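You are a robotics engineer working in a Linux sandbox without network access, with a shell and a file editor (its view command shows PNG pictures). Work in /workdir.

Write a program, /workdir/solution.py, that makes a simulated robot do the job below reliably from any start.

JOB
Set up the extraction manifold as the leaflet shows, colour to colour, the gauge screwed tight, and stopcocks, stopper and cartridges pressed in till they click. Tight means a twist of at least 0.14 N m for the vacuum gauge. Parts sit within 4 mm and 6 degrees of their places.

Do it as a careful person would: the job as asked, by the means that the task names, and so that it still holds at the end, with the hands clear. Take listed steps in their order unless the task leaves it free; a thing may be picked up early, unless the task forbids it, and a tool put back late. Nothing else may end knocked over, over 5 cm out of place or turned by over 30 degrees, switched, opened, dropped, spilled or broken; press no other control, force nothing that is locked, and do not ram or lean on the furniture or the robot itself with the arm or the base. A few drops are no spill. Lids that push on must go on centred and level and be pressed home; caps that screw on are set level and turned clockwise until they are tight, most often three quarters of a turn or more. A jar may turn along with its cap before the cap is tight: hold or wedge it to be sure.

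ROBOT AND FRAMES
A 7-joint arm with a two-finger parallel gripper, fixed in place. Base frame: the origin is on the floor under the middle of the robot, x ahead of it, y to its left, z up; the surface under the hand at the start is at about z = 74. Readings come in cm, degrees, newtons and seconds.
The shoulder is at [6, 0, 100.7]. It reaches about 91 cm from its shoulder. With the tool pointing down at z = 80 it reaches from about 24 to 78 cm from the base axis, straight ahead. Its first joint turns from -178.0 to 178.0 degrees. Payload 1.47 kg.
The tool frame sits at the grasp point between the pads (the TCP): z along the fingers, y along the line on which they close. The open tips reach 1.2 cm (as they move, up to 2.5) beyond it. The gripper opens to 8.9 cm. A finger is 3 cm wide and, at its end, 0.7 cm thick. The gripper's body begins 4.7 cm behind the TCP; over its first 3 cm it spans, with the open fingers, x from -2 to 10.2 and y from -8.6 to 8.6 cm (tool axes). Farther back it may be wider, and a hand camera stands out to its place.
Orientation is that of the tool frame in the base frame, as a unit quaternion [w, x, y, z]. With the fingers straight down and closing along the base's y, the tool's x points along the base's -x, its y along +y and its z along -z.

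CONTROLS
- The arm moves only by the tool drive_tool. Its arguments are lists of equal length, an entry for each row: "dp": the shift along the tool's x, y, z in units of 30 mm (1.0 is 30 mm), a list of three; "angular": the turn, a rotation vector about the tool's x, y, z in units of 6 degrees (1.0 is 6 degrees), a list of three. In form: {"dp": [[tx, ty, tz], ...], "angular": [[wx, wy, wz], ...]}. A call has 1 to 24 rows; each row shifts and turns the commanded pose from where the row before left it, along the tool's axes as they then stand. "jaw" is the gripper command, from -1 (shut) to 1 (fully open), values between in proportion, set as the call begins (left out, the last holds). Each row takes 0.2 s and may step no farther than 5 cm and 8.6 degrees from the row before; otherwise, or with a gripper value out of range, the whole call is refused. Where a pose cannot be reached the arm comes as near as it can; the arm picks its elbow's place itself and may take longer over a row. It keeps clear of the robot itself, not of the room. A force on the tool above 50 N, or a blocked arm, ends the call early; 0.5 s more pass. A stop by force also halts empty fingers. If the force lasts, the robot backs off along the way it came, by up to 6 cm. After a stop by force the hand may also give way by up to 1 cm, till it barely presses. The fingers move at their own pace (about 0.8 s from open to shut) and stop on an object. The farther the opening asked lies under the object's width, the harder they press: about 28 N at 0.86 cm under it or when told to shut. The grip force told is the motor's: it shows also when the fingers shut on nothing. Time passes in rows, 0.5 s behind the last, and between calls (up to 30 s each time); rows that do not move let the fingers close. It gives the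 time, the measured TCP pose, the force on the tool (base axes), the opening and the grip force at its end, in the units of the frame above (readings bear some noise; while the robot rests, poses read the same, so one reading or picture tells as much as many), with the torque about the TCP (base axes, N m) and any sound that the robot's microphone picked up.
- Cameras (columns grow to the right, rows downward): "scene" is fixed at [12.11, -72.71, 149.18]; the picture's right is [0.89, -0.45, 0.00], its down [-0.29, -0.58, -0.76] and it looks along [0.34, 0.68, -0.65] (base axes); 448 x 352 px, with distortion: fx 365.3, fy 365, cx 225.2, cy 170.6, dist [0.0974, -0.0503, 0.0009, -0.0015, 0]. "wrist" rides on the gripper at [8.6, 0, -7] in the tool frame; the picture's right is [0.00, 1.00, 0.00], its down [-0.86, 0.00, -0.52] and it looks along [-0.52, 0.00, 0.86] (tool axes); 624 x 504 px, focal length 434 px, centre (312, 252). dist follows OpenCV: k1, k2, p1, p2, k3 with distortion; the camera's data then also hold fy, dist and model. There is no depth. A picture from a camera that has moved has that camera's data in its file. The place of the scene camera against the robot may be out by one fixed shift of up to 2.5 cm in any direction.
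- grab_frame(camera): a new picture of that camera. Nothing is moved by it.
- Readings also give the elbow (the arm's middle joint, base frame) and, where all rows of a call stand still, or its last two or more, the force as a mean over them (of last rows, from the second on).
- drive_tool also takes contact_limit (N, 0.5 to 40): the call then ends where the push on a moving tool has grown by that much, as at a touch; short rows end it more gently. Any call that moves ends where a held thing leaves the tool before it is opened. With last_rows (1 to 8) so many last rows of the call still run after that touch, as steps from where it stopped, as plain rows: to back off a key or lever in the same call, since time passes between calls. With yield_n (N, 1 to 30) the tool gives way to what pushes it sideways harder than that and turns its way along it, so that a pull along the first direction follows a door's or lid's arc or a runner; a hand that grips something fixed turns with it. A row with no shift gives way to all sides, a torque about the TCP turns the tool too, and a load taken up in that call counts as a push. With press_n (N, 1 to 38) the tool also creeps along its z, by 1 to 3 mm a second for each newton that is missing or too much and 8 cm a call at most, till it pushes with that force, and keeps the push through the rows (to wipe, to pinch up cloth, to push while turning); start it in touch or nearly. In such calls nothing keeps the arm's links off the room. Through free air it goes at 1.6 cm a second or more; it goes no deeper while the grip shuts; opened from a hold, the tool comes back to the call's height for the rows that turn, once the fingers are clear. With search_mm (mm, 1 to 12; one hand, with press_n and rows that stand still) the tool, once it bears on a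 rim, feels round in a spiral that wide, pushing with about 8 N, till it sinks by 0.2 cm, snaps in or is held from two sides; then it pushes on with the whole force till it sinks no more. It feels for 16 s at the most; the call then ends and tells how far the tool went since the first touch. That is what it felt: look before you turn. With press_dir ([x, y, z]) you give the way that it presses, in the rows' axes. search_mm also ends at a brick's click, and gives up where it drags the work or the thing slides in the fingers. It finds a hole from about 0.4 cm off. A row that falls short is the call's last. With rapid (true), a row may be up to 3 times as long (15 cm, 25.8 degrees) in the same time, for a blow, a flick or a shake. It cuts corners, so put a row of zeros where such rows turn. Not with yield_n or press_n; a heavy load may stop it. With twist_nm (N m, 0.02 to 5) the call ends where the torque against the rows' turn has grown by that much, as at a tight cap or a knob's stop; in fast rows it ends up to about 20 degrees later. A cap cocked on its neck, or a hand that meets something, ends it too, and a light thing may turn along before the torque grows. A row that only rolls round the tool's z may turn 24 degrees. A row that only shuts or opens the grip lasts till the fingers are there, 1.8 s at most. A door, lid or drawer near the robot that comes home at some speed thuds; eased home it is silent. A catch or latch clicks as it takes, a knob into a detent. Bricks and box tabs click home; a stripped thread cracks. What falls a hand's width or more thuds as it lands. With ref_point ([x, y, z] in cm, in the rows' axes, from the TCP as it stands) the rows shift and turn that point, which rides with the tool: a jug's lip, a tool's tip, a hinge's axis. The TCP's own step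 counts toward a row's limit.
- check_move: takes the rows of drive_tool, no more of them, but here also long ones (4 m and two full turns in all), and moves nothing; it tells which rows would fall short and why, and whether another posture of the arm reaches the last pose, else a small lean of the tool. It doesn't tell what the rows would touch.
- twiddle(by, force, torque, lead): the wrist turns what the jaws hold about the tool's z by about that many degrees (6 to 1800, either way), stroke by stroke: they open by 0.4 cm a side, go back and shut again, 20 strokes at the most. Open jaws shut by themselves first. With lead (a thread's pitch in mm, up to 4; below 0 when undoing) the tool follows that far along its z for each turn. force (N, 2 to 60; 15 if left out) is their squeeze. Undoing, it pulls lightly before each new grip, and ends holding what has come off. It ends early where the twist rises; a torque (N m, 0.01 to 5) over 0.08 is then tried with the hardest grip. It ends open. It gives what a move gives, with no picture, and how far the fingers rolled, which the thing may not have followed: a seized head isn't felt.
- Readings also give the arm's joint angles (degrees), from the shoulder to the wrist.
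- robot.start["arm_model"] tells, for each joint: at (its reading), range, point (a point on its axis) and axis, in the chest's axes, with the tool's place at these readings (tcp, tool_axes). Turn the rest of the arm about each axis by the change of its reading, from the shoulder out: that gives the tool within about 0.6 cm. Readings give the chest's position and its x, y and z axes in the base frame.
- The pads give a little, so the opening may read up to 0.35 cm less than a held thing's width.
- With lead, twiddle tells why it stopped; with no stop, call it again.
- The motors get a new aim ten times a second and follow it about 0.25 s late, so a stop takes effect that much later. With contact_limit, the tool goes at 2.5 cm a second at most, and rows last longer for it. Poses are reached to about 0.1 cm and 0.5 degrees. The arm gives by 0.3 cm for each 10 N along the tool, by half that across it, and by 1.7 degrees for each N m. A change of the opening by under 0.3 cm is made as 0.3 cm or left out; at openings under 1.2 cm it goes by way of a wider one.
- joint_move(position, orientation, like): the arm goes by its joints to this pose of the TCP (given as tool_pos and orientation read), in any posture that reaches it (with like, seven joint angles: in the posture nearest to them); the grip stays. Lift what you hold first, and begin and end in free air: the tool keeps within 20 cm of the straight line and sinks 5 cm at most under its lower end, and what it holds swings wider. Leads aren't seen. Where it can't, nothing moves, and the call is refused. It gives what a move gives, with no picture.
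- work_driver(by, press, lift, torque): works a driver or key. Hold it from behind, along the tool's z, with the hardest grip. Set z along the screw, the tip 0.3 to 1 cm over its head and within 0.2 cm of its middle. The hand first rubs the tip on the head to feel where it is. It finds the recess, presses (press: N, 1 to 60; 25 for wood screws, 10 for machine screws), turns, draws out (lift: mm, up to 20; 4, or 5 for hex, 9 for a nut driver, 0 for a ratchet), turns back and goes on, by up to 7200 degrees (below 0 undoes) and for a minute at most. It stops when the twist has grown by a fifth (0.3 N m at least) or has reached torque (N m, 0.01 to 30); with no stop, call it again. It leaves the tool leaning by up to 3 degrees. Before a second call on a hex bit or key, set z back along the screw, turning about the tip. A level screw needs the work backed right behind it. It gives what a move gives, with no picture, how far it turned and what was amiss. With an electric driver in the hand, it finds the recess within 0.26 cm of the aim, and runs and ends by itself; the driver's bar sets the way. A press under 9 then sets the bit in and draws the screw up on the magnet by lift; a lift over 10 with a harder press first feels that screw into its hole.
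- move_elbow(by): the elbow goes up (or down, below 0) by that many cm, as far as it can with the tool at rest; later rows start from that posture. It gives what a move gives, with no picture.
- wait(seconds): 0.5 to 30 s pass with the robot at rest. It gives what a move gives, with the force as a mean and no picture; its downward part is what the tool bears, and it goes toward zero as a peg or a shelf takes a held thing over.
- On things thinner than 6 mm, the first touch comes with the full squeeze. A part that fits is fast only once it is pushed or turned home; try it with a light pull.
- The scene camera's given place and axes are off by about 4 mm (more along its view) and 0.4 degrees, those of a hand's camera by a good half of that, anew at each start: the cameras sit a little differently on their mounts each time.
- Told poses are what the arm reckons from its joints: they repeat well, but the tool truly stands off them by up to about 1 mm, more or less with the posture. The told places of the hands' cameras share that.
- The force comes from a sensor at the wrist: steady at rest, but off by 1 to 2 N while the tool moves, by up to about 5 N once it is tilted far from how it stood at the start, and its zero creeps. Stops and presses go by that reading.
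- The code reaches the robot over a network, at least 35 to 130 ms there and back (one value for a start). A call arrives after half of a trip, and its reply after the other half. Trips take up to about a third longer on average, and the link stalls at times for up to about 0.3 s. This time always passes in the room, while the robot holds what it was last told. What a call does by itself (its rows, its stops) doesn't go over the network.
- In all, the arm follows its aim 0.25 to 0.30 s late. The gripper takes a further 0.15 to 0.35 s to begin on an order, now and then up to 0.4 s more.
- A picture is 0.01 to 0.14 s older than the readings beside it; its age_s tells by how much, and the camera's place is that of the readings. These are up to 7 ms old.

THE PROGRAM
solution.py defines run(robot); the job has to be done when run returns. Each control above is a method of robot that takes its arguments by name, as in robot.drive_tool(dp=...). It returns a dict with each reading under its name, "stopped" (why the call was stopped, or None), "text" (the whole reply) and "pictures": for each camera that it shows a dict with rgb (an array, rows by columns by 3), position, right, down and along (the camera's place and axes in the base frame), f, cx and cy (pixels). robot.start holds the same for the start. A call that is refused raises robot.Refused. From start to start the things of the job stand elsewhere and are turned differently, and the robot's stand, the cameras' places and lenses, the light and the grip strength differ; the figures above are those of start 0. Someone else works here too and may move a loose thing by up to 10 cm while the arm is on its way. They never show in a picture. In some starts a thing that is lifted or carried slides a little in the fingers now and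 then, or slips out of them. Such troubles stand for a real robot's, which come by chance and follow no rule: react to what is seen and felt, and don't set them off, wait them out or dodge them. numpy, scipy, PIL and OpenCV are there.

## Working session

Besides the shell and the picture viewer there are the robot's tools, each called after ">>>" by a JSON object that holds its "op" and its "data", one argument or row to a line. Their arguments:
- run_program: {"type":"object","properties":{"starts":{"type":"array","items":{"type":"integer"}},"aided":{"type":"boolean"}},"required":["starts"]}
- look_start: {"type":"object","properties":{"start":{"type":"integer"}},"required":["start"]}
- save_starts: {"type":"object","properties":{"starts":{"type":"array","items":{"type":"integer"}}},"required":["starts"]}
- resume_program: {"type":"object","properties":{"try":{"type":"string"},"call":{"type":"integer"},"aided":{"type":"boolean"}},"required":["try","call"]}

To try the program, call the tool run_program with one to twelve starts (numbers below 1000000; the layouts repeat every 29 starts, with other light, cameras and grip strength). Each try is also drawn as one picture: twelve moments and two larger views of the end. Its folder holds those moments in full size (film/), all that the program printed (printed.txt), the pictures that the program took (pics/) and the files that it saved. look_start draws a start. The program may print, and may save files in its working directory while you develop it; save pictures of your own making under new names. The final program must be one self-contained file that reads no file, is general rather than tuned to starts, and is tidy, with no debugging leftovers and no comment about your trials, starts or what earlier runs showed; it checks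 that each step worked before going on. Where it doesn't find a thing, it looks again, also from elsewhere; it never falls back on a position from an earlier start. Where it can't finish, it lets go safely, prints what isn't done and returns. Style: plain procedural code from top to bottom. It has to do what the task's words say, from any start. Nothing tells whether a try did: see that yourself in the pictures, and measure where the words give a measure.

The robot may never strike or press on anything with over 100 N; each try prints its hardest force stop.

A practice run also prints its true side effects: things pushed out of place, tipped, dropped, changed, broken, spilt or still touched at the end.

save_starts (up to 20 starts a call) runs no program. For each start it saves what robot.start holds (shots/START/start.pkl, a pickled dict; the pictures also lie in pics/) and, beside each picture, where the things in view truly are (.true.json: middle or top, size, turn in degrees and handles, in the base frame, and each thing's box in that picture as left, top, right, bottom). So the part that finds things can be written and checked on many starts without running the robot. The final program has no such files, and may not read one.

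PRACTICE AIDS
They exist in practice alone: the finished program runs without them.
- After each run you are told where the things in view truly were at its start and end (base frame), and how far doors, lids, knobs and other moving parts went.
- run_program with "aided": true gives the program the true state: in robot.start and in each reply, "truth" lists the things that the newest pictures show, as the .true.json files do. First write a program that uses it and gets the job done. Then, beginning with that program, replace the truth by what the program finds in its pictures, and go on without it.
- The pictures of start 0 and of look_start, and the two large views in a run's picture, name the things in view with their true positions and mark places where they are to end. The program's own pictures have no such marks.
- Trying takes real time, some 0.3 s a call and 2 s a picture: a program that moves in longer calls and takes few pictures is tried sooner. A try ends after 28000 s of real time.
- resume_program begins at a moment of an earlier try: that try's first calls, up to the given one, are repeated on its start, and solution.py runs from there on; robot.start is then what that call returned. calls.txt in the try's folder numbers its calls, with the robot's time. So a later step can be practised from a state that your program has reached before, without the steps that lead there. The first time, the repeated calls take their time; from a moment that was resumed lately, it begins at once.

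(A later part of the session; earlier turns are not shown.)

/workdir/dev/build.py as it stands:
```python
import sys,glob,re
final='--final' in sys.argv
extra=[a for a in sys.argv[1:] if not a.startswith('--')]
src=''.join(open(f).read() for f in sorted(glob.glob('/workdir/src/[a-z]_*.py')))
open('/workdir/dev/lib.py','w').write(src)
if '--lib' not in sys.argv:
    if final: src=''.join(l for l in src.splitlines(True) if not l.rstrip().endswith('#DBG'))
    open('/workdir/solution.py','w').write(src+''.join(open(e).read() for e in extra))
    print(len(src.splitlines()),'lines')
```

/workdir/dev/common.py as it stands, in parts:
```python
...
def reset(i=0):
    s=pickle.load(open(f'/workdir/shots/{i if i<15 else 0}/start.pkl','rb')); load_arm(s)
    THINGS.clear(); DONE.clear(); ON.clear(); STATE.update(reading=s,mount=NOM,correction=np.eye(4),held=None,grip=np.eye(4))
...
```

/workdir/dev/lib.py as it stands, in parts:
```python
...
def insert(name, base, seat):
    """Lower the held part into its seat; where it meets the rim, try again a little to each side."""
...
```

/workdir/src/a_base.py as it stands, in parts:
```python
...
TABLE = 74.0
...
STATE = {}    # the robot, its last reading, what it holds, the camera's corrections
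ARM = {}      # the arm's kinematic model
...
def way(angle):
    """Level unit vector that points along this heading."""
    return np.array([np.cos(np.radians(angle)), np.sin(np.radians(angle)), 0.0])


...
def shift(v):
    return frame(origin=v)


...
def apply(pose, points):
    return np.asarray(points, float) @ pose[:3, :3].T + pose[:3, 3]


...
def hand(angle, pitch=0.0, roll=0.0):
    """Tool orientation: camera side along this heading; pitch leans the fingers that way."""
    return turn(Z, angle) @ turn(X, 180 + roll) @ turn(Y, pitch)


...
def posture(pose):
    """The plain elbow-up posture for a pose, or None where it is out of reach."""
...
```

>>> {"op": "run_program", "data": {
  "starts": [0,9,3]
}}

```text
start 0: the program ran to its end; ended at 34 s after 30 calls; force stops 0; side effects: none; picture: runs/014_start0/film.png
truly, at the start (base frame, cm): collection rack middle [51.0, 44.6, 79.6], turned -91.0 degrees; manifold lid middle [71.1, 50.6, 77.3], turned -31.0 degrees; red collection tube middle [39.2, 45.8, 79.5], turned -95.0 degrees; yellow collection tube middle [40.1, 55.9, 79.5], turned -95.0 degrees; green collection tube middle [38.9, 42.4, 79.5], turned -95.0 degrees; blue collection tube middle [39.8, 52.5, 79.5], turned -95.0 degrees; purple collection tube middle [39.5, 49.2, 79.5], turned -95.0 degrees; red stopcock middle [82.5, -18.0, 74.7], turned 9.0 degrees; red extraction cartridge middle [39.9, -37.4, 74.9], turned 130.0 degrees; yellow stopcock middle [36.8, -9.0, 74.5], turned -139.0 degrees; yellow extraction cartridge middle [71.7, 12.3, 74.9], turned -1.0 degrees; green stopcock middle [42.4, -6.8, 74.5], turned -6.0 degrees; green extraction cartridge middle [42.2, 7.0, 74.9], turned -167.0 degrees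; blue stopcock middle [65.6, -2.2, 74.5], turned -133.0 degrees; blue extraction cartridge middle [47.9, 15.3, 74.9], turned 104.0 degrees; purple stopcock middle [73.5, -2.4, 74.5], turned -120.0 degrees
truly, at the end (base frame, cm): collection rack middle [51.0, 44.6, 79.6], turned -91.0 degrees; manifold lid middle [71.1, 50.6, 77.3], turned -31.0 degrees; red collection tube middle [39.2, 45.8, 79.5], turned -95.0 degrees; yellow collection tube middle [40.1, 55.9, 79.5], turned -95.0 degrees; green collection tube middle [38.9, 42.4, 79.5], turned -95.0 degrees; blue collection tube middle [39.8, 52.5, 79.5], turned -95.0 degrees; purple collection tube middle [39.5, 49.2, 79.5], turned -95.0 degrees; red stopcock middle [82.5, -18.0, 74.7], turned 9.0 degrees; red extraction cartridge middle [39.9, -37.4, 74.9], turned 130.0 degrees; yellow stopcock middle [36.8, -9.0, 74.5], turned -139.0 degrees; yellow extraction cartridge middle [71.7, 12.3, 74.9], turned -1.0 degrees; green stopcock middle [42.4, -6.8, 74.5], turned -6.0 degrees; green extraction cartridge middle [42.2, 7.0, 74.9], turned -167.0 degrees; blue stopcock middle [65.6, -2.2, 74.5], turned -133.0 degrees; blue extraction cartridge middle [47.9, 15.3, 74.9], turned 104.0 degrees; purple stopcock middle [73.5, -2.4, 74.5], turned -120.0 degrees
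Stopped: there is no room for the hand.
Not done: gauge, rack, red tube, yellow tube, green tube, blue tube, purple tube, lid, stopper, red stopcock, yellow stopcock, green stopcock, blue stopcock, purple stopcock, red cartridge, yellow cartridge, green cartridge, blue cartridge, purple cartridge

start 9: the program ran to its end; ended at 33 s after 30 calls; force stops 0; side effects: none; picture: runs/014_start9/film.png
truly, at the start (base frame, cm): collection rack middle [47.1, 37.6, 79.6], turned -93.0 degrees; manifold lid middle [61.7, 39.9, 77.3], turned -89.0 degrees; red collection tube middle [35.4, 30.5, 79.5], turned -90.0 degrees; yellow collection tube middle [35.3, 40.7, 79.5], turned -90.0 degrees; green collection tube middle [35.4, 27.1, 79.5], turned -90.0 degrees; blue collection tube middle [35.4, 37.3, 79.5], turned -90.0 degrees; purple collection tube middle [35.4, 33.9, 79.5], turned -90.0 degrees; red stopcock middle [30.4, 4.0, 74.7], turned 82.0 degrees; red extraction cartridge middle [51.4, -20.9, 74.9], turned 177.0 degrees; yellow stopcock middle [52.4, -47.6, 74.5], turned 59.0 degrees; yellow extraction cartridge middle [67.6, -20.3, 74.9], turned -94.0 degrees; green stopcock middle [63.2, -7.5, 74.5], turned -115.0 degrees; green extraction cartridge middle [71.4, -41.3, 74.9], turned 117.0 degrees; blue stopcock middle [41.5, -42.5, 74.7], turned -110.0 degrees; blue extraction cartridge middle [50.9, -27.6, 74.9], turned -18.0 degrees; purple stopcock middle [75.6, -32.2, 74.5], turned 121.0 degrees
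truly, at the end (base frame, cm): collection rack middle [47.1, 37.6, 79.6], turned -93.0 degrees; manifold lid middle [61.7, 39.9, 77.3], turned -89.0 degrees; red collection tube middle [35.4, 30.5, 79.5], turned -90.0 degrees; yellow collection tube middle [35.3, 40.7, 79.5], turned -90.0 degrees; green collection tube middle [35.4, 27.1, 79.5], turned -90.0 degrees; blue collection tube middle [35.4, 37.3, 79.5], turned -90.0 degrees; purple collection tube middle [35.4, 33.9, 79.5], turned -90.0 degrees; red stopcock middle [30.4, 4.0, 74.7], turned 82.0 degrees; red extraction cartridge middle [51.4, -20.9, 74.9], turned 177.0 degrees; yellow extraction cartridge middle [67.6, -20.3, 74.9], turned -94.0 degrees; green stopcock middle [63.2, -7.5, 74.5], turned -115.0 degrees; blue stopcock middle [41.5, -42.5, 74.7], turned -110.0 degrees; blue extraction cartridge middle [50.9, -27.6, 74.9], turned -18.0 degrees; purple stopcock middle [75.6, -32.2, 74.5], turned 121.0 degrees; purple extraction cartridge middle [37.1, 0.7, 74.9], turned 101.0 degrees; blanking stopper middle [57.2, -14.3, 74.6], turned -112.0 degrees
Stopped: there is no room for the hand.
Not done: gauge, rack, red tube, yellow tube, green tube, blue tube, purple tube, lid, stopper, red stopcock, yellow stopcock, green stopcock, blue stopcock, purple stopcock, red cartridge, yellow cartridge, green cartridge, blue cartridge, purple cartridge

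start 3: the program ran to its end; ended at 33 s after 30 calls; force stops 0; side effects: none; picture: runs/014_start3/film.png
truly, at the start (base frame, cm): collection rack middle [45.0, 39.4, 79.6], turned -92.0 degrees; manifold lid middle [60.3, 39.6, 77.3], turned -86.0 degrees; red collection tube middle [36.0, 32.9, 79.5], turned -85.0 degrees; yellow collection tube middle [35.2, 43.1, 79.5], turned -85.0 degrees; green collection tube middle [36.3, 29.5, 79.5], turned -85.0 degrees; blue collection tube middle [35.5, 39.7, 79.5], turned -85.0 degrees; purple collection tube middle [35.8, 36.3, 79.5], turned -85.0 degrees; red stopcock middle [64.9, 2.2, 74.7], turned 158.0 degrees; red extraction cartridge middle [70.1, -19.9, 74.9], turned -39.0 degrees; yellow stopcock middle [46.4, -13.7, 74.5], turned 76.0 degrees; yellow extraction cartridge middle [32.7, -40.5, 74.9], turned -47.0 degrees; green stopcock middle [41.7, -23.9, 74.5], turned -16.0 degrees; green extraction cartridge middle [37.4, -16.6, 74.9], turned -128.0 degrees; blue stopcock middle [35.7, 5.8, 74.5], turned -160.0 degrees; blue extraction cartridge middle [62.6, -5.7, 74.9], turned 11.0 degrees; purple stopcock middle [61.4, -14.0, 74.5], turned -13.0 degrees
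truly, at the end (base frame, cm): collection rack middle [45.0, 39.4, 79.6], turned -92.0 degrees; manifold lid middle [60.3, 39.6, 77.3], turned -86.0 degrees; red collection tube middle [36.0, 32.9, 79.5], turned -85.0 degrees; yellow collection tube middle [35.2, 43.1, 79.5], turned -85.0 degrees; green collection tube middle [36.3, 29.5, 79.5], turned -85.0 degrees; blue collection tube middle [35.5, 39.7, 79.5], turned -85.0 degrees; purple collection tube middle [35.8, 36.3, 79.5], turned -85.0 degrees; red stopcock middle [64.9, 2.2, 74.7], turned 158.0 degrees; red extraction cartridge middle [70.1, -19.9, 74.9], turned -39.0 degrees; yellow stopcock middle [46.4, -13.7, 74.5], turned 76.0 degrees; yellow extraction cartridge middle [32.7, -40.5, 74.9], turned -47.0 degrees; green stopcock middle [41.7, -23.9, 74.5], turned -16.0 degrees; green extraction cartridge middle [37.4, -16.6, 74.9], turned -128.0 degrees; blue stopcock middle [35.7, 5.8, 74.5], turned -160.0 degrees; blue extraction cartridge middle [62.6, -5.7, 74.9], turned 11.0 degrees; purple stopcock middle [61.4, -14.0, 74.5], turned -13.0 degrees
Stopped: there is no room for the hand.
Not done: gauge, rack, red tube, yellow tube, green tube, blue tube, purple tube, lid, stopper, red stopcock, yellow stopcock, green stopcock, blue stopcock, purple stopcock, red cartridge, yellow cartridge, green cartridge, blue cartridge, purple cartridge
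```

```bash
cd /workdir/dev; cat > /tmp/g.py <<'E'
import sys; sys.path.insert(0,'/workdir/dev')
from common import *
reset(0)
for outer in (0,1):
  for more in (0,3,6,9):
    o=[]
    for angle in range(-80,98,6):
        orientation = hand(angle, 45 if outer else 20)
        eye = ARM["points"][0] * (1, 1, 0) + way(angle) * ((55 if outer else 47)+more) + Z * (TABLE + 41)
        p=posture(shift(eye - apply(orientation, STATE["mount"][:3, 3])) @ orientation)
        if p is None: o.append(angle)
    print(outer,more,o)
E
python /tmp/g.py
```

```text
0 0 [-50, -44, -38]
0 3 []
0 6 []
0 9 []
1 0 []
1 3 []
1 6 []
1 9 []
```

```bash
cd /workdir; wc -l src/*.py; cat src/a_base.py src/b_things.py
```

```text
  171 src/a_base.py
  223 src/b_things.py
  420 src/c_vision.py
  149 src/d_motion.py
  191 src/e_looking.py
  153 src/f_planning.py
  173 src/g_handling.py
   60 src/h_steps.py
 1540 total
"""Set up the extraction manifold: gauge, rack, tubes, lid, stopper, stopcocks, cartridges.

Lengths are in cm, angles in degrees, poses are 4x4 matrices in the base frame.
"""
import itertools
import pickle, time  #DBG

import cv2
import numpy as np
from scipy.ndimage import gaussian_filter1d, map_coordinates

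TABLE = 74.0
MAST = np.array([-12.0, 16.0])    # the post on the robot's own stand
X, Y, Z = np.eye(3)

STATE = {}    # the robot, its last reading, what it holds, the camera's corrections
ARM = {}      # the arm's kinematic model
THINGS = {}   # name -> pose, as last seen
ON = {}       # name -> the thing that it stands in or on, unless that is the table
DONE = set()  # names of the parts that are in their final places


# ---------------------------------------------------------------- geometry

def unit(v):
    return v / np.maximum(np.linalg.norm(v, axis=-1, keepdims=True), 1e-9)


def way(angle):
    """Level unit vector that points along this heading."""
    return np.array([np.cos(np.radians(angle)), np.sin(np.radians(angle)), 0.0])


def heading(v):
    return np.degrees(np.arctan2(v[1], v[0]))


def wrap(angle):
    return (angle + 180.0) % 360.0 - 180.0


def frame(rotation=np.eye(3), origin=(0, 0, 0)):
    pose = np.eye(4)
    pose[:3, :3], pose[:3, 3] = rotation, origin
    return pose


def turn(axis, angle):
    return frame(cv2.Rodrigues(np.radians(angle) * np.asarray(axis, float))[0])


def shift(v):
    return frame(origin=v)


def inverse(pose):
    return frame(pose[:3, :3].T, -pose[:3, :3].T @ pose[:3, 3])


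def apply(pose, points):
    return np.asarray(points, float) @ pose[:3, :3].T + pose[:3, 3]


def turn_between(a, b):
    """Rotation vector from pose a to pose b, in a's axes and in degrees."""
    return np.degrees(cv2.Rodrigues(a[:3, :3].T @ b[:3, :3])[0].ravel())


def apart(a, b):
    return np.linalg.norm(a[:3, 3] - b[:3, 3])


def level(origin, angle):
    """Upright pose whose x axis points along this heading."""
    return shift(origin) @ turn(Z, angle)


def turned(pose, pivot, angle):
    """The pose turned about the vertical through a point of its own."""
    point = apply(pose, pivot)
    return level(point, angle) @ shift(-point) @ pose


def hand(angle, pitch=0.0, roll=0.0):
    """Tool orientation: camera side along this heading; pitch leans the fingers that way."""
    return turn(Z, angle) @ turn(X, 180 + roll) @ turn(Y, pitch)


def bearing(point):
    """Heading and distance of a point from the arm's first axis."""
    v = point[:2] - ARM["points"][0, :2]
    return heading(v), np.hypot(*v)


# ---------------------------------------------------------------- kinematics

def load_arm(start):
    model = start["arm_model"]
    chest = frame(np.array(start["chest axes"]).T, start["chest position"])
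    axes = unit(np.array(model["axis"]) @ chest[:3, :3].T)
    cross = np.array([np.cross(np.eye(3), axis) for axis in axes])
    ARM.update(zero=np.radians(model["at"]), limits=np.radians(model["range"]),
               points=apply(chest, model["point"]), axes=axes, cross=cross, cross2=cross @ cross,
               tool=chest @ frame(np.array(model["tool_axes"]).T, model["tcp"]))


def forward(joints):
    """Tool pose, and a point on and the direction of each joint's axis."""
    change = (joints - ARM["zero"])[:, None, None]
    turns = np.eye(3) + np.sin(change) * ARM["cross"] + (1 - np.cos(change)) * ARM["cross2"]
    rotation, offset = np.eye(3), np.zeros(3)
    points, axes = np.empty((7, 3)), np.empty((7, 3))
    for i in range(7):
        points[i] = rotation @ ARM["points"][i] + offset
        axes[i] = rotation @ ARM["axes"][i]
        rotation = rotation @ turns[i]
        offset = points[i] - rotation @ ARM["points"][i]
    return frame(rotation, offset) @ ARM["tool"], points, axes


def solve(pose, joints):
    """Joint angles near these that reach the pose with the elbow up, or None."""
    margin = np.radians([8, 8, 8, 5, 12, 8, 18])
    low, high = ARM["limits"][:, 0] + margin, ARM["limits"][:, 1] - margin
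    low[3], high[0] = np.radians([24, 100])
    for i in range(36):
        tool, points, axes = forward(joints)
        error = np.r_[(pose[:3, 3] - tool[:3, 3]) / 30,
                      cv2.Rodrigues(pose[:3, :3] @ tool[:3, :3].T)[0].ravel()]
        jacobian = np.vstack([np.cross(axes, tool[:3, 3] - points).T / 30, axes.T])
        back = jacobian.T @ np.linalg.inv(jacobian @ jacobian.T + 1e-4 * np.eye(6))
        pull = np.zeros(7)
        pull[2] = -0.7 * joints[2] * (i < 24)
        step = back @ (error - jacobian @ pull) + pull
        if np.abs(step).max() < 4e-3:
            break
        joints = np.clip(joints + step * min(1.0, 0.5 / np.abs(step).max()), low, high)
    off_mast = np.linalg.norm(np.linspace(points[3], points[5], 6)[:, :2] - MAST, axis=1)
    clear = off_mast[0] > 15 and off_mast.min() > 12
    return joints if np.linalg.norm(error) < 5e-3 and abs(joints[2]) < 0.5 and clear else None


def posture(pose):
    """The plain elbow-up posture for a pose, or None where it is out of reach."""
    wrist = apply(pose, [0, 0, -25])
    if not 26 < np.linalg.norm(wrist - ARM["points"][1]) < 74 or bearing(wrist)[1] < 21:
        return None
    angle = bearing(wrist)[0]
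    roll = wrap(angle - heading(pose[:3, 0] + pose[:3, 2] * pose[2, 0]))
    found = [solve(pose, np.radians([angle, 10, 0, 85, 0, 70, np.clip(roll, -150, 150)]))]
    if pose[:3, 2] @ way(angle) > 0.2:
        found.append(solve(pose, np.radians([angle, 30, 0, 120, 0, -50, np.clip(roll, -90, 90)])))
    found = [joints for joints in found if joints is not None]
    return min(found, key=lambda joints: abs(joints[4]) + 0.6 * abs(joints[6]), default=None)


def tool_pose():
    w, *v = unit(np.array(STATE["reading"]["orientation"], float))
    cross = np.cross(np.eye(3), v)
    return frame(np.eye(3) + 2 * w * cross + 2 * cross @ cross, STATE["reading"]["tool_pos"])


def joint_angles():
    return np.radians(STATE["reading"]["joint angles"])


def quaternion(pose):
    vector = cv2.Rodrigues(pose[:3, :3].copy())[0].ravel()
    half = np.linalg.norm(vector) / 2
    return [float(np.cos(half))] + (unit(vector) * np.sin(half)).tolist()



# ---------------------------------------------------------------- the things
# Things that stand have their origin on the table, x toward the gauge's end and y to the back.
# Small parts have it in the middle of their top, with z up and x toward a stopcock's handle.

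HUES = {"red": 4, "yellow": 42, "green": 135, "blue": 226, "purple": 274}
PLACES = {"red": -8.5, "yellow": -5.5, "green": -2.5, "blue": 2.5, "purple": 5.5, "black": 8.5}
GAUGE_PORT = np.array([17.23, 0.0, 7.85])
HOLES = {"tube stand": (3.4 * np.arange(-2, 3), 4.0, 0.9),          # places along x, height, radius
         "cartridge stand": (3.6 * np.arange(-2, 3), 3.5, 0.875),
         "stopcock stand": (3.2 * np.arange(-2.5, 3), 1.6, 0.28),
         "gauge stand": (np.zeros(1), 1.9, 0.55)}
PARTS = {"stopcock": (0.6, 3.1, 3.85), "stopper": (0.6, 1.9, 2.65),    # radius, body's length, whole length
         "cartridge": (0.78, 6.4, 7.4), "tube": (0.8, 9.0, 10.0), "gauge": (2.05, 2.65, 4.8)}
BOXES = {  # x from, x to, y from, y to, z from, z to
    "tank": [(-11.7, 11.7, -4.75, 4.75, 0, 0.8),
             (-11.7, 11.7, -4.75, -4.15, 0, 12.8), (-11.7, 11.7, 4.15, 4.75, 0, 12.8),
             (-11.7, -11.1, -4.75, 4.75, 0, 12.8), (11.1, 11.7, -4.75, 4.75, 0, 12.8)],
    "brass": [(16.25, 18.2, -0.98, 0.98, 4.4, 7.85), (11.7, 17, -0.7, 0.7, 5.1, 6.5), (16.8, 17.7, 0, 4.1, 5.2, 6.2)],
    "table's end": [(0, 50, -30, 99, 0, 24)],
    "rack": [(-10.8, 10.8, -3.8, 3.8, 0, 6.2), (-0.6, 0.6, -2, 2, 6.2, 11.3)],
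    "lid": [(-12.25, 12.25, -5.25, 5.25, 0, 4), (-9.2, 9.2, -0.65, 0.65, 4, 5),
            (-0.6, 0.6, -2.2, 2.2, 4, 6.6)],
    "leaflet": [(-21, 21, 2.4 * i, 19.3, 0, 6.7 * (i + 1)) for i in range(4)],
    "tube stand": [(-9.3, 9.3, -2.5, 2.5, 0, 4)],
    "cartridge stand": [(-9.9, 9.9, -2.7, 2.7, 0, 3.5)],
    "stopcock stand": [(-10.9, 10.9, -2.9, 2.9, 0, 1.6)],
    "gauge stand": [(-2.85, 2.85, -2.85, 2.85, 0, 1.9)],
    "stopcock": [(-0.6, 0.6, -0.6, 0.6, -3.85, 0), (-0.8, 1.2, -0.35, 0.35, -2.55, -0.95)],
    "stopper": [(-0.6, 0.6, -0.6, 0.6, -2.65, 0)],
    "cartridge": [(-0.8, 0.8, -0.8, 0.8, -7.4, 0), (-1.05, 1.05, -1.05, 1.05, -0.25, 0)],
    "tube": [(-0.8, 0.8, -0.8, 0.8, -10, 0)],
    "gauge": [(-2.05, 2.05, -2.05, 2.05, -2.65, 0), (-0.7, 0.7, -0.7, 0.7, -4.8, -2.65)]}
MOVED = 13.0    # how far from its last place a loose thing is looked for
LIGHT = np.ones(3) / 3
ACROSS = np.array([[0, 0, -1.0], [1, 0, 0], [0, -1, 0]])    # a lying part's axes, its tip along x


def kind_of(name):
    first, _, rest = name.partition(" ")
    return rest if first in HUES else name


def colour_of(name):
    first = name.split()[0]
    return first if first in HUES else "black"


def tint(colour):
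    """Weights on red, green and blue that answer to this colour and not to grey."""
    if colour == "black":
        return -LIGHT
    rgb = cv2.cvtColor(np.float32([[[HUES[colour], 1, 1]]]), cv2.COLOR_HSV2RGB)[0, 0]
    return unit(rgb - rgb.mean())


def spots(xs, ys, zs):
    return np.array(list(itertools.product(np.atleast_1d(xs), np.atleast_1d(ys), np.atleast_1d(zs))), float)


def corners(box):
    return spots(box[:2], box[2:4], box[4:])


def circle(x, z, radius, count=8):
    return np.array([way(angle) * radius + (x, 0, z) for angle in np.arange(count) * 360 / count])


def lying(pose):
    return abs(pose[2, 2]) < 0.7


def site(pose):
    """The level frame at a thing's origin; where it lies, x points to its tip."""
    return level(pose[:3, 3], heading(-pose[:3, 2] if lying(pose) else pose[:3, 0]))


def middle(name):
    return apply(THINGS[name], corners(BOXES[kind_of(name)][0]).mean(0))


def riders_of(name):
    return [one for rider, base in ON.items() if base == name for one in [rider] + riders_of(rider)]


def bases_of(name):
    return [ON[name]] + bases_of(ON[name]) if name in ON else []


def move_to(name, pose):
    """Note a thing's new pose; what stands on it goes along."""
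    for rider in [rider for rider, base in ON.items() if base == name]:
        move_to(rider, pose @ inverse(THINGS[name]) @ THINGS[rider])
    THINGS[name] = pose


def beside(xs, inner, outer, z):
    """Pairs of points on both sides of a strip along x: those on it, and those off it."""
    return spots(xs, [-inner, inner], z), spots(xs, [-outer, outer], z)


def templates(name):
    """The ways a thing may look on the table, as (seed, tests, own pose in the template's frame).

    A seed is (layer, smallest and largest area of a blob in it, where that blob may be, leeway).
    A test is (colour, points on it), (colour, points on it, False) for points off it,
    or ("light", lighter points, darker points, ratio).
    """
    kind, colour = kind_of(name), colour_of(name)
    if kind == "stopcock":
        return [((colour, 1.5, 6.5, (0, 0, 0.6), 0.4),
                 [(colour, np.r_[spots([-1.25, -0.9], [-0.3, 0, 0.3], 0.7), spots([0, 1.25], [-0.35, 0.35], 0.7)]),
                  (colour, np.r_[spots([-2.1, 2.1], [-0.4, 0.4], 0.6), spots([-1, 0, 1], [-1.1, 1.1], 0.6)], False),
                  ("light", spots([2.0, 2.0, 2.0], 0, 0.6), spots(2.0, [-0.7, 0.7, 0.9], 0.6), 1.25),
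                  ("light", spots([1.9, 2.1], 0, 0.6), spots([-2.0, -2.3], 0, 0.6), 1.2),
                  ("plain", np.r_[spots([-2.3, 2.9], [-0.5, 0.5], 0.6), spots([-1.4, 1.9], [-1.1, 1.1], 0.6)])],
                 frame(ACROSS, (-1.55, 0, 0.6)))]
    if kind == "cartridge":
        return [((colour, 1.5, 6.5, (0, 0, 1.0), 0.4),
                 [(colour, spots([-0.65, 0, 0.65], [-0.4, 0, 0.4], 1.2)),
                  (colour, np.r_[spots([-1.7, 1.7, 3.5], 0, 1.2), spots(0, [-1.4, 1.4], 0.9)], False),
                  ("light", *beside([3.0, 3.8], 0.35, 1.4, 0.9), 1.35),
                  ("light", *beside([-1.7], 0.3, 1.7, 1.1), 1.15),
                  ("light", spots(3.7, [-0.3, 0.3], 0.9), spots(-3.3, [-0.3, 0.3], 0.9), 1.35)],
                 shift((-2.1, 0, 1.05)) @ turn(Y, 2.5) @ frame(ACROSS))]
    if kind == "stopper":
        return [(("dark", 1.4, 5.0, (0.1, 0, 0.6), 0.4),
                 [("light", *beside([-0.6, 0, 0.6], 0.3, 1.2, 0.6)[::-1], 1.8),
                  ("light", spots([-1.6, 1.5, 1.5], 0, 0.6) + spots(0, [0, -0.7, 0.7], 0),
                   spots([-0.6, 0.6, 0.6], 0, 0.6), 1.8),
                  ("light", spots(1.45, [-0.65, 0.65], 0.6), spots(1.45, [0, 0], 0.6), 1.4),
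                  ("plain", circle(0.2, 0.6, 2.0, 16))],
                 frame(ACROSS, (-0.95, 0, 0.6)))]
    if kind == "gauge":
        return [(("white", 6.0, 14.0, (0, 0, 4.8), 0.4),
                 [("light", circle(0, 4.8, 1.25, 16), circle(0, 4.8, 2.02, 16), 1.7),
                  ("light", circle(0, 4.8, 1.25, 16), circle(0, 4.8, 2.8, 16), 1.25)],
                 shift((0, 0, 4.8))),
                (("yellow", 1.2, 5.0, (3.5, 0, 2.05), 0.6),
                 [("yellow", np.r_[spots(3.2, [-0.55, 0, 0.55], 2.3), spots([4.0, 4.5], 0, 2.1)]),
                  ("yellow", np.r_[spots([1.2, 5.7], 0, 2.05), spots(4.6, [-1.1, 1.1], 2.05)], False),
                  ("light", *beside([1.0, 1.6, 2.2], 1.6, 3.2, 2.05)[::-1], 1.3),
                  ("light", spots(0.3, [-0.6, 0, 0.6], 4.0), spots(1.4, [-0.6, 0, 0.6], 4.0), 1.3)],
                 frame(ACROSS, (0, 0, 2.05)))]
    if kind == "tank":
        return [(("yellow", 4.0, 25.0, (16.0, 0.5, 6.0), 1.2),
                 [("yellow", spots([13, 14, 15, 16], 0, 5.8)),
                  ("yellow", spots(17.23, [1.6, 2.4, 3.2], 5.7)),
                  ("yellow", np.r_[spots([14, 15], [-1.1, 1.1], 5.8), spots([16.2, 18.3], 3.2, 5.7)], False),
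                  ("yellow", circle(17.23, 7.85, 0.72)),
                  ("light", circle(17.23, 7.85, 0.72), circle(17.23, 7.85, 0.2), 1.3)],
                 np.eye(4))]
    if kind in ("rack", "lid"):
        _, length, _, width, _, z = BOXES[kind][0]
        last, plate = circle(8.5, z, 1.15), circle(8.5, z, 1.7)
        return [(("red", 1.5, 7.0, (-8.5, 0, z), 0.5),
                 [(ring, circle(PLACES[ring], z, 1.12, 12)) for ring in ("purple", "yellow", "red")]
                 + [("light", *beside(np.linspace(-9, 9, 5), width - 1.2, width + 2.5, z), 1.2),
                    ("light", plate, last, 2.0) if kind == "lid" else ("light", last, plate * 1.0, 0.6)],
                 np.eye(4))]
    places, z, radius = HOLES[kind]
    _, length, _, width, _, _ = BOXES[kind][0]
    holes = spots(places, [0, 0], z)
    sunk = ("light", spots(places, [-radius - 0.6, radius + 0.6], z), holes, 1.5)
    top = spots(np.linspace(0.6 - length, length - 0.6, 7), [0.6 - width, width - 0.6], z)
    around = spots(np.linspace(-length, length, 7), [-width - 0.7, width + 0.7], z)
    ends = spots([-length - 0.8, length + 0.8], [-1.5, 0, 1.5], z)
    if kind == "cartridge stand":
        return [(("dark", 1.0, 4.0, (0, 0, z), 0.3),
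                 [sunk, ("light", spots([-7.2, 7.2], 1.6, z), spots([-7.2, 7.2], 0, z), 1.5), ("blue", top)],
                 np.eye(4))]
    if kind == "stopcock stand":
        return [(("dark", 0.08, 0.7, (1.6, 0, z), 0.15),
                 [sunk, ("light", spots([-8, 8], 0.9, z), spots([-8, 8], 0, z), 1.5),
                  ("light", spots(places + 1.0, 0, z), spots(places, 0, z), 1.5), ("blue", top, False)],
                 np.eye(4))]
    if kind == "gauge stand":
        inside = np.r_[spots([-2.2, 2.2], [-2, 0, 2], z), spots([-2, 0, 2], [-2.2, 2.2], z)]
        outside = np.r_[spots([-4.3, 4.3], [-2, 0, 2], z), spots([-2, 0, 2], [-4.3, 4.3], z)]
        return [(("dark", 0.5, 1.6, (0, 0, z), 0.2),
                 [("light", circle(0, z, 1.0), circle(0, z, 0.3), 1.6), ("light", outside, inside, 1.15),
                  ("blue", inside, False)], np.eye(4))]
    return [(("blue", 50.0, 260.0, (0, 0, z - 0.7), 2.0),
             [("blue", top), ("blue", np.r_[around, ends], False)], np.eye(4))]


def edges(name):
    """A thing's visible edges, as (form, place, sizes, weights that read higher on the inner side)."""
    kind, paint, here = kind_of(name), tint(colour_of(name)), np.eye(4)
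    if kind == "stopcock":
        return [("rod", here, (-3.1, 0, 0.6), paint), ("sides", here, (-3.75, -3.25, 0.2), LIGHT),
                ("ring", here, (0.3,), -paint),
                ("rod", shift((0, 0, -2.0)) @ turn(Y, -90), (0.55, 0.8, 0.35), LIGHT - paint / 2),
                ("rod", shift((1.08, 0, 0)), (-2.55, -0.95, 0.16), LIGHT - paint / 2)]
    if kind == "stopper":
        return [("rod", here, (-1.9, 0, 0.6), paint), ("rod", here, (-2.65, -2.0, 0.2), paint)]
    if kind == "cartridge":
        return [("sleeve", here, (-3.1, -1.1, 0.79), paint), ("sides", here, (-6.2, -3.4, 0.78), LIGHT),
                ("rod", here, (-7.4, -6.8, 0.2), LIGHT)]
    if kind == "tube":
        return [("sleeve", here, (-3.2, -0.9, 0.81), paint)]
    if kind == "gauge":
        return [("ring", here, (1.89,), LIGHT), ("sleeve", here, (-2.6, -0.62, 2.05), -LIGHT),
                ("rod", here, (-4.8, -3.8, 0.45), tint("yellow")), ("sides", here, (-3.6, -2.8, 0.82), tint("yellow"))]
    if kind == "brass":
        return [("ring", shift(GAUGE_PORT), (0.5,), -LIGHT),
                ("sides", shift(GAUGE_PORT), (-3.1, -0.1, 0.98), tint("yellow")),
                ("sides", shift((0, 0, 5.8)) @ turn(Y, 90), (12.8, 15.8, 0.57), tint("yellow")),
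                ("sides", shift((GAUGE_PORT[0], 0, 5.7)) @ turn(X, -90), (1.3, 3.8, 0.38), tint("yellow"))]
    if kind == "tank":
        return edges("brass") + [("plate", shift((0, 0, 12.77)), (11.69, 4.72), -LIGHT)]
    _, length, _, width, _, z = BOXES[kind][0]
    if kind == "rack":
        return [("ring", shift((PLACES[ring], 0, z)), (radius,), sign * tint(ring))
                for ring in HUES for radius, sign in ((1.39, 1), (0.875, -1))]
    if kind == "lid":
        return ([("ring", shift((x, 0, z)), (1.32,), tint(ring)) for ring, x in PLACES.items()]
                + [("ring", shift((x, 0, 5.0)), (0.21,), -LIGHT) for x in PLACES.values()])
    if kind == "tube stand":
        return [("plate", shift((0, 0, z)), (length, width), tint("blue"))]
    places, _, radius = HOLES[kind]
    return [("ring", shift((x, 0, z - 0.07)), (radius,), -LIGHT) for x in places]
```

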